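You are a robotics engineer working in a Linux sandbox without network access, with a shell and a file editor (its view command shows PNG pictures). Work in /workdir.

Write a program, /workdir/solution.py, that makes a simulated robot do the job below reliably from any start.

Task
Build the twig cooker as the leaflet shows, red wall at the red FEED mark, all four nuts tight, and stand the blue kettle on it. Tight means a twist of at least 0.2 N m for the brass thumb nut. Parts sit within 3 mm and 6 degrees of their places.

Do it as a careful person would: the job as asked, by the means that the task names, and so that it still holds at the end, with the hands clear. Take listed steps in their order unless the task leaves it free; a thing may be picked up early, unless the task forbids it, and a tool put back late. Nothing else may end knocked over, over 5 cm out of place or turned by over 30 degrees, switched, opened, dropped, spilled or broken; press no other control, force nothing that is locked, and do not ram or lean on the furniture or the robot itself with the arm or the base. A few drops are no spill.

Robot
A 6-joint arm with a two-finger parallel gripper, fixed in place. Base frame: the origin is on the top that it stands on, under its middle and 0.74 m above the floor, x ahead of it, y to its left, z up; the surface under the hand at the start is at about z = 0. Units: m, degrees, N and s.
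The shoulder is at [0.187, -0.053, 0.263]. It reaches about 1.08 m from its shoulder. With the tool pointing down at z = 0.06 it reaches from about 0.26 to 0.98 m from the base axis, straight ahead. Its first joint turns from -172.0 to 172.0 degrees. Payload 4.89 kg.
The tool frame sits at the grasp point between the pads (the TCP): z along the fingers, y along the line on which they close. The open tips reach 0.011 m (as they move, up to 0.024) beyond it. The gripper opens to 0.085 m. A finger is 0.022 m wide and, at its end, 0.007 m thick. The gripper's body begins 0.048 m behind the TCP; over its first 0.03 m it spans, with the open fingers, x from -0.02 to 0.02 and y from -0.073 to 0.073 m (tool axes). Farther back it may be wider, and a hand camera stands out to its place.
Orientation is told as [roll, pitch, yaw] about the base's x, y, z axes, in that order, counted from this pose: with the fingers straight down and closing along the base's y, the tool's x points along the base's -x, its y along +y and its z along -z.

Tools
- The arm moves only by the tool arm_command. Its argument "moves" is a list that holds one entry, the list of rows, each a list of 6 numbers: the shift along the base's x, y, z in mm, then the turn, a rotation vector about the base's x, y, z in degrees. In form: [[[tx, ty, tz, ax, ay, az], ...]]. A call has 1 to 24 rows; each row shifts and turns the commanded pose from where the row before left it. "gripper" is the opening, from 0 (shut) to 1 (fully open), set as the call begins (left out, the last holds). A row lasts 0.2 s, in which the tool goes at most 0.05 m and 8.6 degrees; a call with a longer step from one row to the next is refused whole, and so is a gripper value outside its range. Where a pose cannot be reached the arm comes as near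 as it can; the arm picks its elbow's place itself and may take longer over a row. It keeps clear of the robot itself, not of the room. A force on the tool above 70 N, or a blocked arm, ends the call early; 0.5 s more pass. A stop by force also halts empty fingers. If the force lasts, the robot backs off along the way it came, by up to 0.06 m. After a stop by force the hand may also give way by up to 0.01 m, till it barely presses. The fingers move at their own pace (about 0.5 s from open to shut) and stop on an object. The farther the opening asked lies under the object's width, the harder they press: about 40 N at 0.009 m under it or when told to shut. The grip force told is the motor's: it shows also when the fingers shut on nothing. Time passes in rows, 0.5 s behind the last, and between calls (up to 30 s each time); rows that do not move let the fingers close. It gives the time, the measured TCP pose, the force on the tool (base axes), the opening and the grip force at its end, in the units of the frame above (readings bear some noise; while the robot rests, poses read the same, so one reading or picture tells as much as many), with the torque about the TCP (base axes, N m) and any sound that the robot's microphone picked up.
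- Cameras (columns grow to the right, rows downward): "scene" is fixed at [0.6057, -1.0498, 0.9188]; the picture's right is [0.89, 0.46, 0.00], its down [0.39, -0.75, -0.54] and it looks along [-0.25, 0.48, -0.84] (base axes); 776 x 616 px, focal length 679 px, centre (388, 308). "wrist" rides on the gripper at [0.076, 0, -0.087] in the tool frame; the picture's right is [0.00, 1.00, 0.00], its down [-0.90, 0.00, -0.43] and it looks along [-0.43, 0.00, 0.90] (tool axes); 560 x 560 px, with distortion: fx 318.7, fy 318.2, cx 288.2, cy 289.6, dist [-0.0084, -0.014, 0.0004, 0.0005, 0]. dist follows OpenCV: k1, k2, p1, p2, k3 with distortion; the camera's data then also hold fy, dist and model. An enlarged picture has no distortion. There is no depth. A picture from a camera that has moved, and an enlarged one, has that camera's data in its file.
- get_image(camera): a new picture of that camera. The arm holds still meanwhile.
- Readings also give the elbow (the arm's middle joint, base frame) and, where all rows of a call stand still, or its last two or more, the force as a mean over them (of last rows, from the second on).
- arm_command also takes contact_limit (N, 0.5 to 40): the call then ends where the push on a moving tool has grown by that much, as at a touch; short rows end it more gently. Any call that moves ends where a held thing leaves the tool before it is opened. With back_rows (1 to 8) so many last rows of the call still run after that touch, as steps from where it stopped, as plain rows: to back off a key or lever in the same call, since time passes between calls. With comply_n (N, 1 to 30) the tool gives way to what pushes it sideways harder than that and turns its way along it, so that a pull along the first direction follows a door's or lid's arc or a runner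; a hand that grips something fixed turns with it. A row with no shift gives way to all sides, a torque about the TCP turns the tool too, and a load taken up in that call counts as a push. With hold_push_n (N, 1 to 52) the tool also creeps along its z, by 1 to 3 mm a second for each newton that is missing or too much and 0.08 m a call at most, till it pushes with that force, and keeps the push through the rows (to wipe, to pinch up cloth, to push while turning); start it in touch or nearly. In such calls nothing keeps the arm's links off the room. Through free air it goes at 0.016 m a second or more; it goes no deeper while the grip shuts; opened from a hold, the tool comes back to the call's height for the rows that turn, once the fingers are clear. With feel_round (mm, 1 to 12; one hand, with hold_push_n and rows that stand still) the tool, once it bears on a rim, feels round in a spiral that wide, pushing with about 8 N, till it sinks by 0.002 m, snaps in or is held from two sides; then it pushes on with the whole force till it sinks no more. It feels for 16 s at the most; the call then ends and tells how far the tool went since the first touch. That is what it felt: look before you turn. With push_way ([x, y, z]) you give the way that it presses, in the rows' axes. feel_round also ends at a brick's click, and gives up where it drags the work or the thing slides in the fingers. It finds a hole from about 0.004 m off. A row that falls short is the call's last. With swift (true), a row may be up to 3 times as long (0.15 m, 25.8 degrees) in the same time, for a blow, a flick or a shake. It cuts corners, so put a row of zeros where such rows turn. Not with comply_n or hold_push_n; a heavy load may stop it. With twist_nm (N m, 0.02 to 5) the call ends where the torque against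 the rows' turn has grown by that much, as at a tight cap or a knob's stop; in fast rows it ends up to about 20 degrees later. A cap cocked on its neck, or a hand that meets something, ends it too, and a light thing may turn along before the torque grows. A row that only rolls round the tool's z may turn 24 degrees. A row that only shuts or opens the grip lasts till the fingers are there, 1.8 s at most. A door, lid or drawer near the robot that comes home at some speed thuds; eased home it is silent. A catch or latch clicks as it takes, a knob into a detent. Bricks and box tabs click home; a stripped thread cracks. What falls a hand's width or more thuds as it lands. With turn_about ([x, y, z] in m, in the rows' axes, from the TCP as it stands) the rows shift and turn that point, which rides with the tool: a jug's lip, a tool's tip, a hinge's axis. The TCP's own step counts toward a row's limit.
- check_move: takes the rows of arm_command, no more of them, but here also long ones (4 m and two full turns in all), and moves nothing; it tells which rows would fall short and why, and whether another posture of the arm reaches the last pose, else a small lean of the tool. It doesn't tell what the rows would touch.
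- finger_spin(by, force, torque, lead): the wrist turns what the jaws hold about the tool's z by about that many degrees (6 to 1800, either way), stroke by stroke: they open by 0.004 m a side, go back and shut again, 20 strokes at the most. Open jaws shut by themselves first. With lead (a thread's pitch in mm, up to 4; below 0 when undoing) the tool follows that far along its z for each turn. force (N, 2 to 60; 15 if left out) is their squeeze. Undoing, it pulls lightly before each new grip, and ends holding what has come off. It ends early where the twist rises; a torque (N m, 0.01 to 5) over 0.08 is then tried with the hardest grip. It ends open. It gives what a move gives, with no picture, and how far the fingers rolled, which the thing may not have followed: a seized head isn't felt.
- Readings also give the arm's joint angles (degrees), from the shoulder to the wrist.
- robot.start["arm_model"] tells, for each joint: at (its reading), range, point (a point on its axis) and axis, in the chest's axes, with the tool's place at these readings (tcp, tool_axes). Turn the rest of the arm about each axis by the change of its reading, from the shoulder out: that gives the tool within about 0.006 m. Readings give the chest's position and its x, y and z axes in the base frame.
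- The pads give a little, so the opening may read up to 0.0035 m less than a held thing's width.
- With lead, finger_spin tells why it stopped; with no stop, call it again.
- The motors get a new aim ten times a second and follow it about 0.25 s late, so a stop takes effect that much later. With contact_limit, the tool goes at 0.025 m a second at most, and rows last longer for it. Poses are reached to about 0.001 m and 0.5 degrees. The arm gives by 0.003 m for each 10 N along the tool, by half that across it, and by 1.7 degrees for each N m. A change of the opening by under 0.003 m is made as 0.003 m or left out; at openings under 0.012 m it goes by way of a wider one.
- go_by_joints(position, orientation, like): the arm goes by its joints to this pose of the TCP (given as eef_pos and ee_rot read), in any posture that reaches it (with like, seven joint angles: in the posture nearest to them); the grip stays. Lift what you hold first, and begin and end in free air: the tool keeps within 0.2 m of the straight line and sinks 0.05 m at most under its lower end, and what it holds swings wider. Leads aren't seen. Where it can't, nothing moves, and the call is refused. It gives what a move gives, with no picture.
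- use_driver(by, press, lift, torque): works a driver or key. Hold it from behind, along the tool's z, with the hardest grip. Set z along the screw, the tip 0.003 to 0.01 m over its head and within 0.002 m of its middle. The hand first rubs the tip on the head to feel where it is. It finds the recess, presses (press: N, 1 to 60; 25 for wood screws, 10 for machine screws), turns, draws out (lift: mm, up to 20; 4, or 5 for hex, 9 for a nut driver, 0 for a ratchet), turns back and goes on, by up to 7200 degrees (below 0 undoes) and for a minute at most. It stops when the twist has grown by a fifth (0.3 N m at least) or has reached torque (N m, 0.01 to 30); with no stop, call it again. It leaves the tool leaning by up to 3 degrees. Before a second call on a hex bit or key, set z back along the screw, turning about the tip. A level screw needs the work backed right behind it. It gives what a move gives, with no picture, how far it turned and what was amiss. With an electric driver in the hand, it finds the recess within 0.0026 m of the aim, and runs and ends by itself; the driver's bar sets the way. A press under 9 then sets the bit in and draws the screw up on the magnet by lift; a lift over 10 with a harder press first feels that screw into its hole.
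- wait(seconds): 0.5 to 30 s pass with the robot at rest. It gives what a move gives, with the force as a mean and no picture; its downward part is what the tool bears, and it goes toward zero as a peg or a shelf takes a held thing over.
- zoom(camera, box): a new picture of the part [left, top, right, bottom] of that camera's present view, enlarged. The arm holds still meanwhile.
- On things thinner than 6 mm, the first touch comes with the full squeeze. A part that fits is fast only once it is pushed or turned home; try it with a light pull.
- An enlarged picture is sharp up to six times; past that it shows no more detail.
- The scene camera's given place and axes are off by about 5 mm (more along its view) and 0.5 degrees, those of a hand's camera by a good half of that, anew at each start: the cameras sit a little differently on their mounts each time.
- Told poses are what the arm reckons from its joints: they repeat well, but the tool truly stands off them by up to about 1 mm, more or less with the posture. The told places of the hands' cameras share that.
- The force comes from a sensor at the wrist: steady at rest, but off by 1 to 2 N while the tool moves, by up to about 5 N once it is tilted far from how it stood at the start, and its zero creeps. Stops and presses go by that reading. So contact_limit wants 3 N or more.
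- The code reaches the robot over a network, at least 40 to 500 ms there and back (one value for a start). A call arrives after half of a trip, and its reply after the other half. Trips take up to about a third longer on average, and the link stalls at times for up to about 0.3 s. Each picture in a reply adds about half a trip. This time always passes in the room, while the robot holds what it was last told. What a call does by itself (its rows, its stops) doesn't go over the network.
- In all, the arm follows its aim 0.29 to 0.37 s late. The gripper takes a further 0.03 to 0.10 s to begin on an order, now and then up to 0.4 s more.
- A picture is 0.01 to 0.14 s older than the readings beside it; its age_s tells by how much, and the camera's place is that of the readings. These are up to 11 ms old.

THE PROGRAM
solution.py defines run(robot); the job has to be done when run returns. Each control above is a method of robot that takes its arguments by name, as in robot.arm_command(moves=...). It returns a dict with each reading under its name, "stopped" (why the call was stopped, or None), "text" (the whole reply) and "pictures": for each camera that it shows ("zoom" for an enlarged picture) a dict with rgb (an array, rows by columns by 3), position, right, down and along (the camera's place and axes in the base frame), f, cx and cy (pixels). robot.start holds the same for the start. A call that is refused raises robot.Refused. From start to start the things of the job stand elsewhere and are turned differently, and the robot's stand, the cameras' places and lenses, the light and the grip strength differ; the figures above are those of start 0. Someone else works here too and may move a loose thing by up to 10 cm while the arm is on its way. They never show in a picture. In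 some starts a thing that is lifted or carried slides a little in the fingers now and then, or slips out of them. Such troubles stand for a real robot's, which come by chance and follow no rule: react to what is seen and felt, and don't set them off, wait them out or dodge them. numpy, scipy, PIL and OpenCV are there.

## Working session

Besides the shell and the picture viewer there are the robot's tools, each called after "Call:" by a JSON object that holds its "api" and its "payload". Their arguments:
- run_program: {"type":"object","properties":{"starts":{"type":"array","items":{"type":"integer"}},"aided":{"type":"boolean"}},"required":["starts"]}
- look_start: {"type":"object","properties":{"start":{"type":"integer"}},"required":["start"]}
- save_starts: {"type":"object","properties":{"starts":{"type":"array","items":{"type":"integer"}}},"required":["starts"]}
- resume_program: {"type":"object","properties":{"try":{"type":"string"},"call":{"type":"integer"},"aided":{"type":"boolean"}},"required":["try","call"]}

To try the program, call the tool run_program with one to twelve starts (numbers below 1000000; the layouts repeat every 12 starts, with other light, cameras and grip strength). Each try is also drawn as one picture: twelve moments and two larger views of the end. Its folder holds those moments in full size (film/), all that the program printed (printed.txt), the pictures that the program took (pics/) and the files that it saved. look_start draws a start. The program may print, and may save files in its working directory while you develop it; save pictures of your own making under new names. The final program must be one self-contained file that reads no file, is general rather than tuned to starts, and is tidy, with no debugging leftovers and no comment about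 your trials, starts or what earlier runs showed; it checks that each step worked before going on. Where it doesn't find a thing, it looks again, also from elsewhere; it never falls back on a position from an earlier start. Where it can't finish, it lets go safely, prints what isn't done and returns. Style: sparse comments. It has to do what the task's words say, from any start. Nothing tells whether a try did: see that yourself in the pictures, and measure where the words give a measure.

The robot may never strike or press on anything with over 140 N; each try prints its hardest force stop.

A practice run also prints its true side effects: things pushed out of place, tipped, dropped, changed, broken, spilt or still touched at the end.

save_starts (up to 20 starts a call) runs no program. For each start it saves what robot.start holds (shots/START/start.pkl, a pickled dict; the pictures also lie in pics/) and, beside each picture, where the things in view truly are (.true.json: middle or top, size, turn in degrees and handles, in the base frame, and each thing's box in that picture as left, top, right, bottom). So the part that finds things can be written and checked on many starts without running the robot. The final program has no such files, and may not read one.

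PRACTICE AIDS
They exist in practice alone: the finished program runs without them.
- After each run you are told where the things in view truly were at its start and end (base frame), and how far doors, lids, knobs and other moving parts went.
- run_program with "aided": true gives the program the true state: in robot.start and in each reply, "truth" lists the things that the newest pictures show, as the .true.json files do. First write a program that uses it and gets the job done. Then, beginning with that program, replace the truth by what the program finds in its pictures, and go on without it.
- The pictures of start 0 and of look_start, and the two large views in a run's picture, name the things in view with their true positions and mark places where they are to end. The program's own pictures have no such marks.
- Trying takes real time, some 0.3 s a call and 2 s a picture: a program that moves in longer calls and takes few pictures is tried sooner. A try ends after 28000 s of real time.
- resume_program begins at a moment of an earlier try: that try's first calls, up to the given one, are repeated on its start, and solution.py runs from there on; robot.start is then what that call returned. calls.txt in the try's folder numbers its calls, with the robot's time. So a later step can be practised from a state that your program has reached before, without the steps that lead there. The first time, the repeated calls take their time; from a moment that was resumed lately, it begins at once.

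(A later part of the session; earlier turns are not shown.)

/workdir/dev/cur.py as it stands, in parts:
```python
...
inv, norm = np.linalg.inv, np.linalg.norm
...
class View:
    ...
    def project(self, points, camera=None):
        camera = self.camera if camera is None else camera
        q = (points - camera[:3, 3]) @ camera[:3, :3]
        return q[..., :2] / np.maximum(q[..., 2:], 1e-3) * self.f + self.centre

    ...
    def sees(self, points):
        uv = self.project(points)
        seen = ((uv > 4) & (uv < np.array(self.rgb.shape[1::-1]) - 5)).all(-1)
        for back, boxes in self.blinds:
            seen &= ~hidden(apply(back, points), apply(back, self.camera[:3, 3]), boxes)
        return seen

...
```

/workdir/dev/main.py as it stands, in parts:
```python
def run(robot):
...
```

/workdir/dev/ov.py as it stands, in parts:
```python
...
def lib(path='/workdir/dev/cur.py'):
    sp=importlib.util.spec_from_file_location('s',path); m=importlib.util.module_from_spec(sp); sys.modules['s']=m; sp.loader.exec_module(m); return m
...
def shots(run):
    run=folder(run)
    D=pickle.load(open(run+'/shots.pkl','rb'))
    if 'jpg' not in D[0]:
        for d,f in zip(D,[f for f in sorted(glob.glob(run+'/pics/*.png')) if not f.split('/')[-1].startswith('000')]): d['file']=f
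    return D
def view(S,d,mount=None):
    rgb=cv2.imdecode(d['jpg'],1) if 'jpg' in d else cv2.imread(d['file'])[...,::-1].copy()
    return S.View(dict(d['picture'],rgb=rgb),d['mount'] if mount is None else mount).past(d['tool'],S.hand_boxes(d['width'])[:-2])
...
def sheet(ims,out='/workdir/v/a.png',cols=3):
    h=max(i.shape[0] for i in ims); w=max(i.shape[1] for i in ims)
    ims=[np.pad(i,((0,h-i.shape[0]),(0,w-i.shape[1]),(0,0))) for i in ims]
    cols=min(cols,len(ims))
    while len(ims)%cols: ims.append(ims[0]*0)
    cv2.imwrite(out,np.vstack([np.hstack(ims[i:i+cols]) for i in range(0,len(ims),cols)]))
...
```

```bash
cd /workdir; for s in 101 102 103 104 107 108; do echo "== $s" $(grep -m1 -o "grip [0-9.]* " runs/020_start$s/log.txt); grep -n -B4 -A6 ">> .*left the tool" runs/020_start$s/log.txt | grep -v "mean force\|TROUBLE\|>> " | cut -c1-260; done
```

```text
== 101 grip 24.4
471-[334 601s] send 2 {'gripper': 0.0} [ 0.6156 -0.0134  0.028 ] F [-0.4 -0.4  0.3] M [0.08, -0.01, 0.02] w 0.0245 stop None
472-[334 601s] hold vs nominal (-0.60 -0.24 -0.18 | 0.20 -0.10 -0.04) grip 25.1 0.0245
473-[335 603s] send 8 {} [ 0.6154 -0.0133  0.0676] F [ 0.6 -0.4 -1.2] M [0.09, 0.09, -0.01] w 0.0245 stop None
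474-[336 603s] fit nut_edges (616.13 -12.76 38.63 | 0.09 -0.48 34.80) 1.0 shot 103 in hand (-0.01 -0.02 0.16 | 0.11 -0.58 -0.00) TRUE [ 19.9  44.8 -38.6] tilt 0
476-[337 605s] send 6 {} [ 0.6154 -0.0134  0.1879] F [ 0.1  0.2 -0.4] M [-0.01, 0.02, 0.0] w 0.0 stop stopped in row 6: the held thing left the tool; the commanded pose is now the measured one
479-[338 606s] send 2 {'gripper': 0.18823529411764706} [ 0.6154 -0.0134  0.188 ] F [ 0.2  0.2 -0.3] M [-0.01, 0.03, 0.0] w 0.016 stop None
480-[339 608s] send 2 {} [ 0.6149 -0.0132  0.2075] F [-0.2 -0.3  0. ] M [0.06, -0.03, 0.0] w 0.016 stop None
481-[340 608s] truth [('top plate', [0.54, 0.156, 0.123], 40.0, 1), ('pot bar', [0.474, -0.089, 0.022], 44.0, 180), ('brass thumb nut', [0.636, 0.032, 0.009], 24.0, 0)]
--
681-[505 953s] send 2 {'gripper': 0.0} [0.7003 0.0671 0.0274] F [ 0.3 -0.6  0.5] M [0.08, 0.1, 0.01] w 0.0248 stop None
682-[505 953s] hold vs nominal (-0.07 -0.27 -0.68 | -0.20 0.10 -0.24) grip 25.2 0.0248
683-[506 955s] send 8 {} [0.7001 0.067  0.0673] F [ 0.3 -0.2 -1. ] M [0.06, 0.06, 0.0] w 0.0248 stop None
684-[507 955s] fit nut_edges (700.47 66.20 38.66 | -0.25 0.10 34.60) 1.0 shot 156 in hand (-0.27 -0.69 0.33 | 0.06 0.06 0.00) TRUE [-154.5  181.8   76.3] tilt 0
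686-[508 957s] send 6 {} [0.6997 0.067  0.1872] F [-0.3  0.  -0.6] M [0.01, -0.02, -0.01] w 0.0 stop stopped in row 6: the held thing left the tool; the commanded pose is now the measured one
689-[509 959s] send 2 {'gripper': 0.18823529411764706} [0.6998 0.0669 0.187 ] F [ 0.1 -0.5 -0.3] M [0.08, 0.02, -0.01] w 0.016 stop None
690-[510 960s] send 2 {} [0.6997 0.067  0.2075] F [ 0.3  0.  -0.4] M [0.03, 0.06, -0.01] w 0.016 stop None
691-[511 960s] truth [('pot bar', [0.474, -0.089, 0.022], 44.0, 180), ('brass thumb nut', [0.546, 0.248, 0.124], -78.0, 0)]
== 102 grip 38.3
155-[89 160s] fit post_edges (382.74 -892.35 12.46 | -0.00 0.00 72.47) 1.0 shot 29  TRUE [ 2.3  1.4 -0.5] tilt 0
157-[90 161s] send 2 {'gripper': 0.0} [ 0.3839 -0.8891  0.1044] F [-0.1  0.4  1.1] M [-0.03, -0.07, 0.07] w 0.0199 stop None
158-[90 161s] hold vs nominal (-0.60 -0.13 -0.27 | -0.11 0.00 0.22) grip 38.7 0.0199
160-[91 164s] send 8 {} [ 0.3836 -0.8892  0.144 ] F [-0.3  0.2 -0.1] M [-0.04, -0.01, 0.03] w 0.0 stop stopped in row 8: the held thing left the tool; the commanded pose is now the measured one
163-[92 165s] send 2 {'gripper': 0.18823529411764706} [ 0.3836 -0.8892  0.1439] F [-0.4  0.3 -0.2] M [-0.05, -0.01, 0.03] w 0.016 stop None
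164-[93 167s] send 5 {} [ 0.3836 -0.8891  0.1872] F [-0.3  0.1 -0.8] M [-0.06, 0.02, 0.01] w 0.016 stop None
165-[94 167s] truth [('grooved post', [0.37, -0.939, 0.062], 73.0, 0), ('grooved post', [0.385, -0.891, 0.062], 74.0, 0), ('grooved post', [0.241, -0.465, 0.062], 97.0, 0), ('grooved post', [0.256, -0.594, 0.062], 96.0, 0), ('feed wall', [0.398, -0.741, 0.06],
--
277-[179 322s] hold vs nominal (0.55 -0.94 0.38 | -0.00 -0.00 0.21) grip 39.0 0.0272
278-[180 324s] send 8 {} [ 0.4164 -0.1279  0.0786] F [ 0.2  0.3 -2.6] M [-0.02, 0.07, -0.02] w 0.0272 stop None
279-[181 324s] fit grate_edges (415.88 -127.30 40.94 | -0.05 0.00 82.30) 0.94 shot 58 in hand (0.22 -0.28 0.28 | -0.04 -0.03 0.40) TRUE [ 0.1  0.3 -0.4] tilt 0
280-[182 327s] send 6 {} [ 0.4157 -0.1277  0.1973] F [-0.1  0.1 -1.9] M [0.02, 0.02, -0.01] w 0.0272 stop None
282-[183 329s] send 16 {} [ 0.4243 -0.2338  0.1975] F [-0.1  0.8  0.2] M [-0.11, 0.04, 0.01] w 0.0 stop stopped in row 5: the held thing left the tool; the commanded pose is now the measured one
285-[184 331s] send 2 {'gripper': 0.18823529411764706} [ 0.4244 -0.2337  0.1975] F [-0.1  0.8  0.3] M [-0.1, 0.04, 0.01] w 0.016 stop None
286-[185 332s] send 2 {} [ 0.4243 -0.2334  0.2174] F [ 0.  -0.3 -0.5] M [0.05, 0.04, 0.0] w 0.016 stop None
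287-[186 332s] truth [('feed wall', [0.398, -0.741, 0.06], 97.0, 1), ('vented wall', [0.349, -0.747, 0.06], 97.0, 1), ('vented wall', [0.299, -0.753, 0.06], 97.0, 1), ('vented wall', [0.249, -0.76, 0.06], 97.0, 1), ('fire grate', [0.422, -0.191, 0.014], 79.0, 
--
762-[531 1045s] hold vs nominal (-0.68 0.00 -0.55 | 0.00 -0.20 -0.31) grip 38.7 0.0249
763-[532 1048s] send 8 {} [ 0.4708 -0.6012  0.0686] F [-0.4 -0.4 -0.6] M [0.09, -0.02, 0.01] w 0.0249 stop None
764-[533 1048s] fit nut_edges (471.06 -601.87 39.92 | 0.00 0.05 91.20) 1.0 shot 168 in hand (0.09 -0.11 0.23 | 0.02 -0.34 0.00) TRUE [0.9 0.9 0.1] tilt 0
765-[534 1050s] send 6 {} [ 0.4709 -0.6007  0.1885] F [-0.2 -0.2 -0.2] M [0.05, 0.02, 0.01] w 0.0249 stop None
767-[535 1052s] send 6 {} [ 0.3965 -0.5824  0.189 ] F [-0.6 -0.5  0.3] M [0.06, -0.06, 0.01] w 0.0 stop stopped in row 5: the held thing left the tool; the commanded pose is now the measured one
770-[536 1053s] send 2 {'gripper': 0.18823529411764706} [ 0.3965 -0.5826  0.1891] F [-0.4 -0.7  0.3] M [0.08, -0.04, 0.01] w 0.016 stop None
771-[537 1054s] send 2 {} [ 0.3963 -0.5824  0.209 ] F [-0.4 -0.4  0. ] M [0.06, -0.04, -0.02] w 0.016 stop None
772-[538 1054s] truth [('pot bar', [0.448, -0.735, 0.022], 97.0, 180), ('brass thumb nut', [0.437, -0.653, 0.009], -44.0, 180)]
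== 103 grip 40.3
712-[491 919s] send 2 {'gripper': 0.0} [ 0.4971 -0.6127  0.029 ] F [-0.3  1.1  0.5] M [-0.16, -0.02, 0.0] w 0.0249 stop None
713-[491 919s] hold vs nominal (-0.37 -0.31 0.65 | 0.30 0.10 0.18) grip 40.6 0.0249
714-[492 921s] send 8 {} [ 0.4971 -0.6126  0.0692] F [ 0.  -0.3  0.2] M [0.03, 0.05, -0.03] w 0.0249 stop None
715-[493 921s] fit nut_edges (498.00 -613.42 39.23 | -0.34 0.13 92.00) 1.0 shot 161 in hand (-0.47 0.69 0.32 | -0.04 -0.03 0.00) TRUE [-0.9  1.4  0.8] tilt 1
717-[494 923s] send 6 {} [ 0.4973 -0.6126  0.1895] F [-0.4  0.3  0.5] M [-0.04, 0.0, -0.01] w 0.0 stop stopped in row 6: the held thing left the tool; the commanded pose is now the measured one
720-[495 925s] send 2 {'gripper': 0.18823529411764706} [ 0.4973 -0.6126  0.1894] F [-0.4  0.2  0.7] M [-0.02, -0.01, -0.02] w 0.0159 stop None
721-[496 926s] send 2 {} [ 0.4974 -0.6125  0.2094] F [-0.6 -0.5  0.3] M [0.05, -0.05, -0.02] w 0.0159 stop None
722-[497 926s] truth [('pot bar', [0.429, -0.713, 0.022], 98.0, 180), ('brass thumb nut', [0.524, -0.683, 0.009], 148.0, 0)]
--
834-[575 1076s] send 2 {'gripper': 0.0} [ 0.4788 -0.7062  0.0458] F [-0.3  0.5  1. ] M [-0.12, -0.02, 0.02] w 0.0029 stop None
835-[575 1076s] hold vs nominal (0.10 0.04 0.21 | -0.00 0.30 -0.11) grip 36.6 0.0029
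836-[576 1078s] send 8 {} [ 0.4787 -0.7058  0.0851] F [ 0.3  0.5 -0.7] M [-0.07, 0.06, 0.0] w 0.0029 stop None
837-[577 1078s] fit held_bar_edges (479.78 -705.55 48.89 | 0.02 0.30 98.75) 0.93 shot 189 in hand (0.06 1.11 10.80 | 0.01 0.00 -0.65) TRUE [-0.8  0.5  0.1] tilt 0
839-[578 1080s] send 6 {} [ 0.4787 -0.706   0.2088] F [-0.2  0.5  0. ] M [-0.05, -0.01, 0.0] w 0.0 stop stopped in row 6: the held thing left the tool; the commanded pose is now the measured one
842-[579 1082s] send 2 {'gripper': 0.18823529411764706} [ 0.4787 -0.706   0.2084] F [ 0.1  0.7 -0.1] M [-0.08, 0.04, -0.01] w 0.0159 stop None
843-[580 1083s] send 2 {} [ 0.4786 -0.706   0.2291] F [0.  0.5 0. ] M [-0.08, 0.02, 0.01] w 0.0159 stop None
844-[581 1083s] truth [('pot bar', [0.429, -0.713, 0.022], 98.0, 180)]
== 104 grip 43.8
218-[138 256s] send 2 {'gripper': 0.0} [ 0.4774 -0.2924  0.0303] F [-1.   0.   1.2] M [0.04, -0.17, 0.01] w 0.004 stop None
219-[138 256s] hold vs nominal (-0.15 -0.10 -0.52 | -0.20 -0.30 0.08) grip 40.1 0.004
220-[139 259s] send 8 {} [ 0.4774 -0.2923  0.0702] F [-0.1 -0.4 -1.6] M [0.12, -0.11, -0.01] w 0.004 stop None
221-[140 259s] fit pan_rim_edges (429.86 -322.49 39.71 | 0.34 0.03 76.82) 0.78 shot 46 in hand (-0.47 -0.17 0.06 | 0.05 -0.18 -0.02) TRUE [0.1 0.5 0.3] tilt 0
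223-[141 261s] send 6 {} [ 0.4775 -0.2924  0.1534] F [-0.1  0.   0.3] M [0.0, -0.04, 0.01] w 0.0 stop stopped in row 5: the held thing left the tool; the commanded pose is now the measured one
226-[142 262s] send 2 {'gripper': 0.18823529411764706} [ 0.4776 -0.2925  0.1533] F [ 0.   0.  -0.1] M [0.0, -0.03, 0.0] w 0.016 stop None
227-[143 264s] send 4 {} [ 0.4774 -0.2924  0.1845] F [-0.1  0.  -0.4] M [0.0, -0.06, -0.01] w 0.016 stop None
228-[144 264s] truth [('feed wall', [0.379, -0.745, 0.06], 99.0, 1), ('vented wall', [0.33, -0.753, 0.06], 99.0, 1), ('vented wall', [0.28, -0.761, 0.06], 99.0, 1), ('vented wall', [0.231, -0.769, 0.06], 99.0, 1), ('ash pan', [0.43, -0.321, 0.012], 75.0, 0), (
== 107 grip 28.2
448-[262 466s] fit wall_edges (243.86 -744.70 10.02 | 0.00 0.00 94.59) 1.0 shot 86  TRUE [0.1 0.7 0.5] tilt 0
450-[263 467s] send 2 {'gripper': 0.0} [ 0.2436 -0.7447  0.1046] F [ 0.7  0.2 -1.1] M [-0.07, 0.01, 0.03] w 0.0019 stop None
451-[263 467s] hold vs nominal (-0.02 0.26 -0.42 | -0.20 -0.00 -0.09) grip 23.3 0.0019
453-[264 469s] send 8 {} [ 0.2436 -0.7448  0.1453] F [ 0.  -0.2 -1.2] M [0.04, 0.02, -0.01] w 0.0 stop stopped in row 8: the held thing left the tool; the commanded pose is now the measured one
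456-[265 471s] send 2 {'gripper': 0.18823529411764706} [ 0.2436 -0.7448  0.1453] F [-0.2  0.1 -1.4] M [-0.02, -0.02, -0.01] w 0.0159 stop None
457-[266 472s] send 4 {} [ 0.2437 -0.7446  0.1836] F [ 0.7  0.7 -0.6] M [-0.08, 0.12, -0.01] w 0.0159 stop None
458-[267 472s] truth [('feed wall', [0.344, -0.736, 0.06], 94.0, 0), ('vented wall', [0.193, -0.563, 0.021], -155.0, 90), ('vented wall', [0.245, -0.744, 0.06], 94.0, 2), ('vented wall', [0.194, -0.748, 0.06], 94.0, 0), ('pot bar', [0.393, -0.732, 0.022], 94.0
== 108 grip 31.1
535-[386 709s] fit nut_edges (444.85 -557.70 -0.93 | 0.00 -0.00 80.46) 1.0 shot 118  TRUE [ 58.1 -50.3   0.9] tilt 0
537-[387 711s] send 2 {'gripper': 0.0} [ 0.4454 -0.5566  0.0281] F [ 1.1 -1.6  0.3] M [0.21, 0.1, 0.02] w 0.0248 stop None
538-[387 711s] hold vs nominal (-0.84 -0.90 0.03 | -0.00 -0.10 0.04) grip 31.3 0.0248
540-[388 713s] send 8 {} [ 0.4454 -0.5565  0.0653] F [ 0.6 -1.4 -1. ] M [0.19, 0.07, 0.01] w 0.0 stop stopped in row 8: the held thing left the tool; the commanded pose is now the measured one
543-[389 714s] send 2 {'gripper': 0.18823529411764706} [ 0.4453 -0.5564  0.0654] F [ 0.4 -1.4 -1.1] M [0.19, 0.04, 0.01] w 0.016 stop None
544-[390 717s] send 12 {} [ 0.4454 -0.5563  0.1847] F [ 0.6 -1.3 -0.9] M [0.18, 0.07, 0.01] w 0.016 stop None
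545-[391 717s] truth [('pot bar', [0.443, -0.731, 0.022], 86.0, 180), ('brass thumb nut', [0.503, -0.608, 0.009], 83.0, 0)]
```

```bash
cd /workdir && cat dev/ov.py | head -40; ls runs/020_start101/film; ls runs/020_start101/pics | wc -l; sed -n '691,760p' runs/020_start101/log.txt | grep -v "send\|mean force" | cut -c1-200 | head -50
```

```text
import sys,glob,pickle,importlib.util,numpy as np,cv2
def lib(path='/workdir/dev/cur.py'):
    sp=importlib.util.spec_from_file_location('s',path); m=importlib.util.module_from_spec(sp); sys.modules['s']=m; sp.loader.exec_module(m); return m
def folder(run):
    return (glob.glob(f'/workdir/runs/{run}') or glob.glob(f'/workdir/runs/{run}*'))[0]
def shots(run):
    run=folder(run)
    D=pickle.load(open(run+'/shots.pkl','rb'))
    if 'jpg' not in D[0]:
        for d,f in zip(D,[f for f in sorted(glob.glob(run+'/pics/*.png')) if not f.split('/')[-1].startswith('000')]): d['file']=f
    return D
def view(S,d,mount=None):
    rgb=cv2.imdecode(d['jpg'],1) if 'jpg' in d else cv2.imread(d['file'])[...,::-1].copy()
    return S.View(dict(d['picture'],rgb=rgb),d['mount'] if mount is None else mount).past(d['tool'],S.hand_boxes(d['width'])[:-2])
def draw(S,v,fits,gain=1.3,sc=1,text=''):
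    im=cv2.resize(np.clip(v.rgb*gain,0,255).astype(np.uint8),None,fx=sc,fy=sc,interpolation=cv2.INTER_CUBIC)
    for model,T in fits:
        E=v.outline(model,T)
        if not len(E): continue
        E=S.turned(E,T)
        for a,b in zip(v.project(E[:,:3]-E[:,3:6]*.2),v.project(E[:,:3]+E[:,3:6]*.2)):
            cv2.line(im,tuple(map(int,(a+.5)*sc*16-8)),tuple(map(int,(b+.5)*sc*16-8)),(0,255,0),1,cv2.LINE_AA,4)
    cv2.putText(im,text,(4,16),0,.5,(255,255,0),1,cv2.LINE_AA)
    return im[...,::-1]
def sheet(ims,out='/workdir/v/a.png',cols=3):
    h=max(i.shape[0] for i in ims); w=max(i.shape[1] for i in ims)
    ims=[np.pad(i,((0,h-i.shape[0]),(0,w-i.shape[1]),(0,0))) for i in ims]
    cols=min(cols,len(ims))
    while len(ims)%cols: ims.append(ims[0]*0)
    cv2.imwrite(out,np.vstack([np.hstack(ims[i:i+cols]) for i in range(0,len(ims),cols)]))
if __name__=='__main__':
    S=lib(); ims=[]; args=[a for a in sys.argv[1:] if a!='-n']; n=sum(a.isdigit() and not a.startswith('0') or a=='0' for a in args[1:])
    for k in args:
        if '_' in k or (len(k)==3 and k[0]=='0'): D=shots(k); continue
        d=D[int(k)]; v=view(S,d)
        f=[(getattr(S,m if m.endswith('_edges') else m+'_edges'),T) for m,T,_ in d['fits'] if hasattr(S,m+'_edges') or hasattr(S,m)]
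        ims.append(draw(S,v,[] if '-n' in sys.argv else f,text=k+' '+' '.join(f'{m} {s if s is None else round(s,2)}' for m,_,s in d['fits']),sc=1 if n<=6 else .75))
    sheet(ims,cols=3 if len(ims)<=6 else 4)
00_0s.png
01_36s.png
02_97s.png
03_143s.png
04_204s.png
05_324s.png
06_450s.png
07_698s.png
08_821s.png
09_964s.png
10_1187s.png
11_1372s.png
510
[511 960s] truth [('pot bar', [0.474, -0.089, 0.022], 44.0, 180), ('brass thumb nut', [0.546, 0.248, 0.124], -78.0, 0)]
[511 960s] plan nut 3.06 (0.00 0.00 29.00 | 180.00 0.00 150.00) (-65.00 -65.00 114.50 | 0.00 0.00 -60.00) [ -6.05   0.53 -10.9 ] [-8.65  0.38 40.94] 0.0194 0.0066
[513 962s] fit nut_edges (700.38 66.84 -0.92 | 0.00 0.00 34.84) 0.0 shot 158  TRUE [-154.4  181.2  115.9] tilt 0
[513 962s] TROUBLE the nut is not where it was
[515 964s] truth [('pot bar', [0.474, -0.089, 0.022], 44.0, 180), ('brass thumb nut', [0.546, 0.248, 0.124], -78.0, 0)]
[524 977s] spot nut (674.05 -27.29 -0.19 | -0.00 -0.00 35.41) 0.37 0.66
[524 977s] spot nut (367.82 17.44 -0.06 | 0.00 0.00 35.41) 0.48 0.62
[524 977s] spot nut (350.33 1.93 -0.03 | 0.00 0.00 35.41) 0.4 0.52
[524 977s] spot nut (315.69 37.77 -0.10 | -0.00 -0.00 35.41) 0.39 0.51
[524 977s] spot nut (377.56 27.79 -0.06 | 0.00 0.00 35.41) 0.37 0.5
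[524 977s] spot nut (276.65 -145.56 -0.01 | -0.00 -0.00 35.41) 0.29 0.42
[524 977s] spot nut (788.78 539.99 -0.02 | 0.00 0.00 35.41) 0.25 0.37
[524 977s] spot nut (331.87 -110.85 0.01 | 0.00 -0.00 35.41) 0.1 0.23
[524 977s] spot bar with its notch down (472.01 -89.95 10.08 | -0.00 0.00 43.58) 1.0 1.5
[524 977s] spot bar with its notch down (506.29 -126.20 10.19 | -0.00 -0.00 43.53) 1.0 1.47
[524 977s] spot bar with its notch down (338.57 62.74 9.98 | 0.00 -0.00 43.43) 0.49 0.8
[524 977s] spot bar with its notch down (404.04 -6.80 9.99 | -0.00 -0.00 43.62) 0.41 0.73
[524 977s] spot bar with its notch down (370.40 29.94 9.98 | -0.00 -0.00 43.34) 0.4 0.72
[524 977s] spot bar with its notch down (446.67 -51.55 10.00 | -0.00 -0.00 40.23) 0.36 0.68
[524 977s] spot kettle (762.20 497.60 -1.16 | -0.00 0.00 129.33) 0.9 1.32
[524 977s] spot kettle (476.53 -86.13 -0.62 | 0.00 0.00 -137.56) 0.58 0.79
[524 977s] spot kettle (463.29 -98.33 -0.30 | -0.00 0.00 44.77) 0.51 0.73
[524 977s] spot kettle (766.40 539.82 0.10 | 0.00 0.00 -144.63) 0.5 0.68
[524 977s] spot kettle (748.42 477.61 0.06 | -0.00 -0.00 112.53) 0.3 0.5
[535 997s] spot nut (675.31 -28.29 -0.32 | -0.00 0.00 35.41) 0.42 0.71
[535 997s] spot nut (420.16 -0.43 -0.02 | -0.00 -0.00 35.41) 0.31 0.43
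[535 997s] spot nut (422.25 -68.20 -0.11 | -0.00 -0.00 35.41) 0.25 0.37
[535 997s] spot nut (440.66 -52.69 -0.12 | 0.00 -0.00 35.41) 0.25 0.37
[535 997s] spot nut (454.63 -35.73 -0.03 | -0.00 0.00 35.41) 0.21 0.36
[535 997s] spot nut (278.53 -148.88 -0.18 | 0.00 -0.00 35.41) 0.25 0.36
[535 997s] spot nut (332.16 -112.44 0.03 | 0.00 -0.00 35.41) 0.21 0.32
[535 997s] spot nut (392.73 -41.20 -0.05 | -0.00 -0.00 35.41) 0.19 0.29
[535 997s] spot bar with its notch down (506.70 -126.50 9.78 | -0.00 0.00 43.56) 0.99 1.47
[535 997s] spot bar with its notch down (472.36 -90.21 9.94 | -0.00 -0.00 43.52) 0.98 1.47
[535 997s] spot bar with its notch down (435.41 -62.91 10.01 | -0.00 -0.00 38.79) 0.32 0.66
[535 997s] spot bar with its notch down (395.36 -21.21 10.02 | 0.00 0.00 43.20) 0.31 0.63
[535 997s] spot bar with its notch down (432.42 -42.00 9.98 | 0.00 -0.00 43.05) 0.41 0.6
[535 997s] spot bar with its notch down (366.78 9.25 10.01 | 0.00 -0.00 39.22) 0.27 0.52
[535 997s] spot kettle (439.86 -51.38 0.08 | -0.00 -0.00 38.23) 0.36 0.55
[535 997s] spot kettle (483.54 -80.49 -0.44 | 0.00 -0.00 -141.51) 0.36 0.53
[535 997s] spot kettle (465.89 -96.63 -0.12 | -0.00 0.00 41.67) 0.34 0.51
[535 997s] spot kettle (408.04 -81.55 -0.06 | 0.00 -0.00 38.73) 0.27 0.43
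[535 997s] spot kettle (459.42 -34.27 0.03 | -0.00 0.00 -139.84) 0.26 0.42
[544 1016s] spot nut (675.33 -28.66 -0.07 | -0.00 0.00 35.41) 0.51 0.74
[544 1016s] spot nut (806.09 487.48 -0.00 | -0.00 0.00 35.41) 0.46 0.64
[544 1016s] spot nut (511.69 542.03 0.00 | 0.00 -0.00 35.41) 0.44 0.62
[544 1016s] spot nut (811.88 472.53 0.01 | -0.00 0.00 35.41) 0.24 0.36
[544 1016s] spot nut (1117.72 169.52 0.03 | -0.00 -0.00 35.41) 0.24 0.35
[544 1016s] spot nut (798.08 497.32 -0.00 | -0.00 -0.00 35.41) 0.2 0.31
[544 1016s] spot nut (778.73 522.37 0.00 | 0.00 0.00 35.41) 0.18 0.29
```

View /workdir/runs/020_start101/film.png

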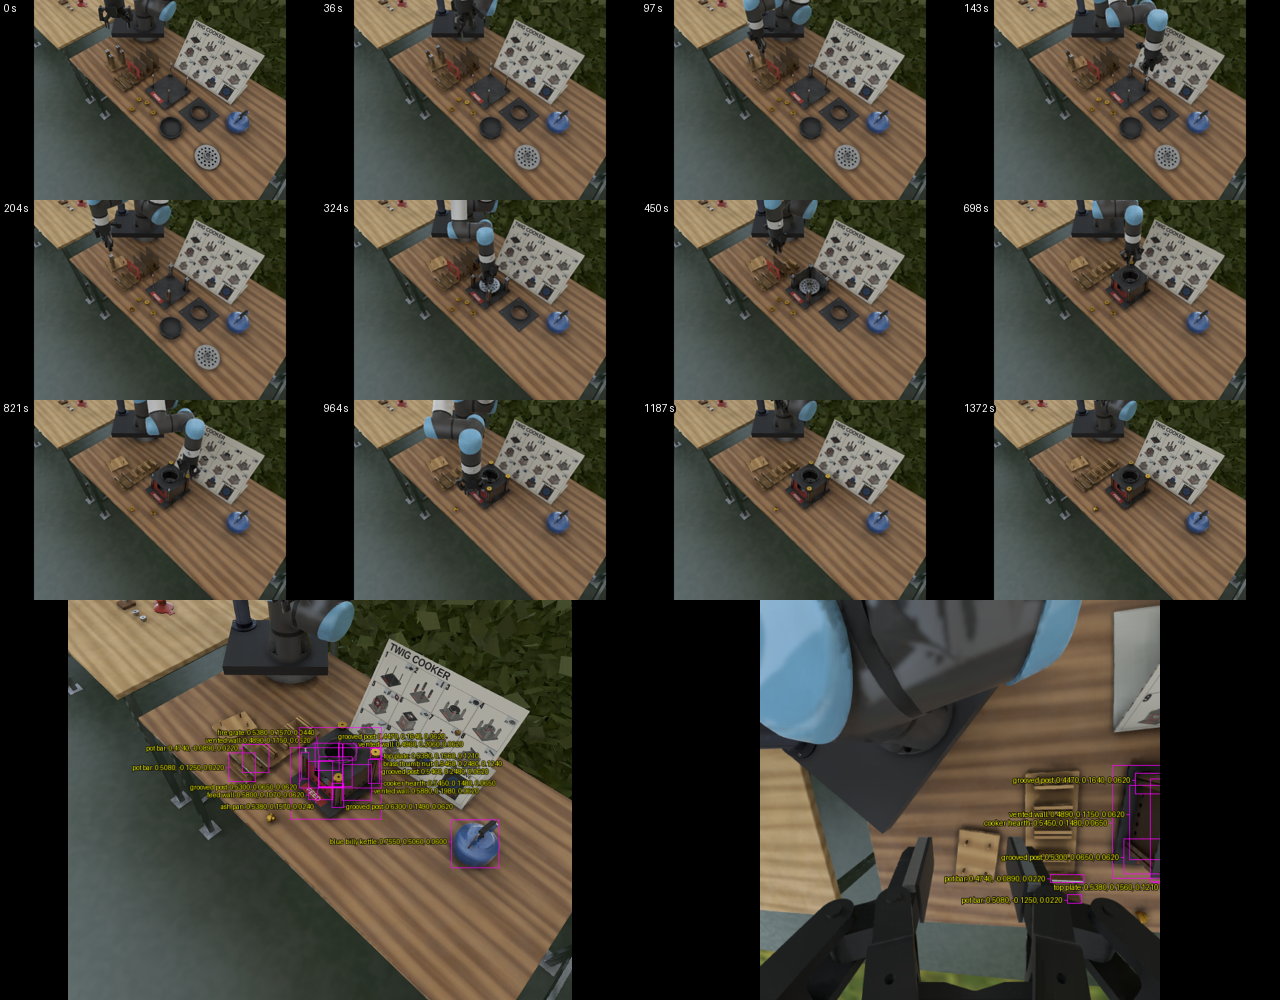

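```bash
cd /workdir && cat > dev/crop.py <<'EOF'
"""crop.py RUN x y z half shot...: crops round a point"""
import sys; sys.path.insert(0,'/workdir/dev')
from ov import *
def crops(S,run,p,half,ks,px=260):
    D=shots(run); ims=[]
    for k in ks:
        v=view(S,D[k]); p=np.array(p); uv=v.project(p[None])[0]
        if not v.sees(p[None])[0]: continue
        r=half*v.f/np.linalg.norm(p-v.camera[:3,3]); s=px/2/r
        im=cv2.warpAffine(np.clip(v.rgb*1.4,0,255).astype(np.uint8),np.array([[s,0,px/2-s*uv[0]],[0,s,px/2-s*uv[1]]]),(px,px),flags=cv2.INTER_CUBIC)
        cv2.putText(im,f'{run[-3:]} {k}',(4,16),0,.5,(255,255,0),1,cv2.LINE_AA); ims.append(im[...,::-1])
    return ims
if __name__=='__main__':
    S=lib(); a=sys.argv
    sheet(crops(S,a[1],list(map(float,a[2:5])),float(a[5]),list(map(int,a[6:]))),cols=5)
EOF
grep "spot nut\|nut_edges\|TROUBLE" runs/020_start108/log.txt | sed -n '/713s\|714s\|717s/,$p' | awk '$3=="spot" && $NF<0.75 {next} {print}' | cut -c1-150 | head -70
python - <<'EOF'
import sys; sys.path.insert(0,'/workdir/dev')
from crop import *
S=lib()
ims=crops(S,'020_start101',(0.675,-0.028,0.012),0.03,range(157,175))[:5]
ims+=crops(S,'020_start102',(0.437,-0.653,0.012),0.03,range(169,174))[:5]
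sheet(ims,cols=5)
EOF
```

```text
[388 713s] TROUBLE stopped in row 8: the held thing left the tool; the commanded pose is now the measured one
[393 720s] fit nut_edges (447.88 -549.99 -0.94 | 0.00 -0.00 80.46) 0.12 shot 120  TRUE [ 55.1 -58.    0.9] tilt 0
[393 720s] TROUBLE the nut is not where it was
[404 737s] spot nut (502.74 -606.92 -0.00 | 0.00 -0.00 80.46) 1.0 1.5
[404 737s] spot nut (418.85 -612.03 0.13 | -0.00 0.00 80.46) 0.98 1.4
[406 744s] fit nut_edges (418.82 -611.99 0.12 | 0.00 -0.00 80.46) 1.0 shot 126  TRUE [84.2  4.  -0.1] tilt 0
[409 751s] fit nut_edges (418.51 -612.23 -0.24 | 0.00 -0.00 80.46) 1.0 shot 127  TRUE [84.5  4.2  0.2] tilt 0
[411 754s] fit nut_edges (418.99 -612.55 -0.72 | 0.00 -0.00 80.46) 1.0 shot 128  TRUE [84.   4.6  0.7] tilt 0
[414 758s] fit nut_edges (419.12 -612.69 38.35 | -0.15 0.05 80.40) 1.0 shot 129 in hand (-0.49 0.41 0.22 | 0.09 -0.42 0.00) TRUE [ 83.9   4.7 -38.4] t
[418 764s] fit nut_edges (206.95 -446.43 158.91 | -0.13 0.20 55.30) 1.0 shot 130 in hand (0.07 0.10 0.85 | -0.11 -0.12 0.00) TRUE [ 296.  -161.6 -158.
[423 768s] fit nut_edges (206.54 -445.70 134.10 | -0.09 0.01 55.29) 1.0 shot 133 in hand (-0.71 -0.39 0.50 | 0.04 -0.32 0.00) TRUE [ 296.5 -162.3 -134
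[425 771s] fit nut_edges (206.89 -445.94 124.95 | -0.27 -0.00 55.29) 1.0 shot 134 in hand (0.41 0.03 0.06 | -0.16 -0.07 -0.00) TRUE [ 296.1 -162.1 -12
[430 779s] fit nut_edges (207.51 -444.83 120.29 | 0.12 0.02 55.35) 0.84 shot 135 placed (0.23 -0.24 5.80 | 0.05 -0.03 0.00) TRUE [ 295.5 -163.2 -120.3
[434 786s] fit nut_edges (207.80 -444.14 119.71 | 0.12 0.02 55.35) 1.0 shot 136 placed (65.79 64.44 119.73 | 0.05 -0.03 -30.00) tool (-0.84 0.10 29.09
[437 794s] fit nut_edges (207.93 -443.96 118.84 | 0.12 0.02 55.35) 1.0 shot 137 placed (65.98 64.32 118.86 | 0.05 -0.03 -30.00) tool (-0.72 -0.25 28.5
[440 803s] fit nut_edges (207.99 -444.20 117.83 | 0.12 0.02 55.35) 1.0 shot 138 placed (65.75 64.25 117.85 | 0.05 -0.03 -30.00) tool (0.42 -0.47 28.28
[443 812s] fit nut_edges (207.88 -444.08 116.81 | 0.12 0.02 55.35) 1.0 shot 139 placed (65.86 64.37 116.83 | 0.05 -0.03 -30.00) tool (0.31 0.64 28.39 
[446 821s] fit nut_edges (207.79 -444.04 116.10 | 0.12 0.02 55.35) 1.0 shot 140 placed (65.89 64.45 116.12 | 0.05 -0.03 -30.00) tool (-0.55 0.55 28.00
[449 830s] fit nut_edges (207.84 -443.88 114.96 | 0.12 0.02 55.35) 1.0 shot 141 placed (66.05 64.41 114.98 | 0.05 -0.03 -30.00) tool (-0.93 0.10 28.03
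[452 839s] fit nut_edges (208.03 -444.34 114.38 | 0.12 0.02 55.35) 1.0 shot 142 placed (65.60 64.19 114.40 | 0.05 -0.03 -30.00) tool (-0.10 -0.86 28.0
[459 853s] fit nut_edges (502.80 -607.21 -0.00 | 0.00 -0.00 80.46) 0.96 shot 143  TRUE [ 0.2 -0.8  0. ] tilt 0
[462 860s] fit nut_edges (502.56 -607.40 -0.27 | 0.00 -0.00 80.46) 1.0 shot 144  TRUE [ 0.4 -0.6  0.3] tilt 0
[464 863s] fit nut_edges (502.97 -607.91 -0.78 | 0.00 -0.00 80.46) 1.0 shot 145  TRUE [ 0.  -0.1  0.8] tilt 0
[467 867s] fit nut_edges (503.07 -607.54 38.38 | 0.15 -0.16 80.40) 1.0 shot 146 in hand (-0.04 0.74 0.34 | 0.05 0.11 0.00) TRUE [-0.1  0.6  1.6] tilt 
[471 873s] fit nut_edges (336.07 -455.88 159.11 | -0.48 0.38 55.40) 1.0 shot 147 in hand (-0.00 -0.59 -0.12 | -0.07 -0.29 -0.00) TRUE [-0.   0.8  1.9]
[476 876s] fit nut_edges (337.13 -456.20 133.37 | 0.20 0.19 54.90) 1.0 shot 150 in hand (0.09 -0.01 0.44 | -0.01 0.01 0.00) TRUE [-0.2  0.2  1.6] tilt
[481 884s] fit nut_edges (337.08 -455.96 120.19 | 0.08 -0.00 54.93) 0.92 shot 151 placed (0.10 0.36 5.92 | 0.01 -0.05 -0.00) TRUE [-0.1 -0.   0.8] til
[485 891s] fit nut_edges (337.23 -455.40 119.76 | 0.08 -0.00 54.93) 1.0 shot 152 placed (65.84 -64.84 120.00 | 0.01 -0.05 -30.00) tool (-0.36 0.37 28.
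[488 900s] fit nut_edges (337.29 -455.29 118.77 | 0.08 -0.00 54.93) 1.0 shot 153 placed (65.96 -64.89 119.00 | 0.01 -0.05 -30.00) tool (-0.27 0.41 28.
[491 909s] fit nut_edges (337.26 -455.22 117.74 | 0.08 -0.00 54.93) 1.0 shot 154 placed (66.03 -64.86 117.97 | 0.01 -0.05 -30.00) tool (-0.32 -0.07 28
[494 918s] fit nut_edges (337.23 -455.19 116.75 | 0.08 -0.00 54.93) 1.0 shot 155 placed (66.05 -64.82 116.98 | 0.01 -0.05 -30.00) tool (-0.36 0.61 28.
[497 926s] fit nut_edges (336.98 -455.17 116.06 | 0.08 -0.00 54.93) 1.0 shot 156 placed (66.05 -64.58 116.29 | 0.01 -0.05 -30.00) tool (-0.38 0.46 28.
[500 935s] fit nut_edges (337.24 -455.19 114.97 | 0.08 -0.00 54.93) 0.96 shot 157 placed (66.05 -64.84 115.21 | 0.01 -0.05 -30.00) tool (-0.42 0.56 28
[503 944s] fit nut_edges (337.23 -455.17 114.33 | 0.08 -0.00 54.93) 1.0 shot 158 placed (66.07 -64.83 114.56 | 0.01 -0.05 -30.00) tool (-0.42 -0.54 27
[536 1003s] TROUBLE the nut is not to be found
[547 1024s] spot nut (459.31 -542.73 -0.32 | -0.00 -0.00 79.93) 0.48 0.75
[566 1060s] TROUBLE the nut is not to be found
[587 1100s] spot nut (458.83 -543.99 -0.35 | -0.00 -0.00 79.93) 0.46 0.76
[596 1118s] spot nut (458.72 -541.73 -0.01 | -0.00 -0.00 79.93) 0.67 0.88
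[598 1128s] fit nut_edges (460.89 -541.16 0.02 | -0.00 -0.00 79.93) 0.31 shot 197  TRUE [-123.9   85.2  115. ] tilt 0
[598 1128s] TROUBLE the nut is not where it was
[629 1182s] TROUBLE the nut is not to be found
[660 1241s] TROUBLE the nut is not to be found
[691 1302s] TROUBLE the nut is not to be found
[722 1363s] TROUBLE the nut is not to be found
[753 1422s] TROUBLE the nut is not to be found
[784 1482s] spot nut (459.10 -543.20 0.05 | -0.00 -0.00 79.93) 0.56 0.86
[784 1482s] TROUBLE the nut is not to be found
```

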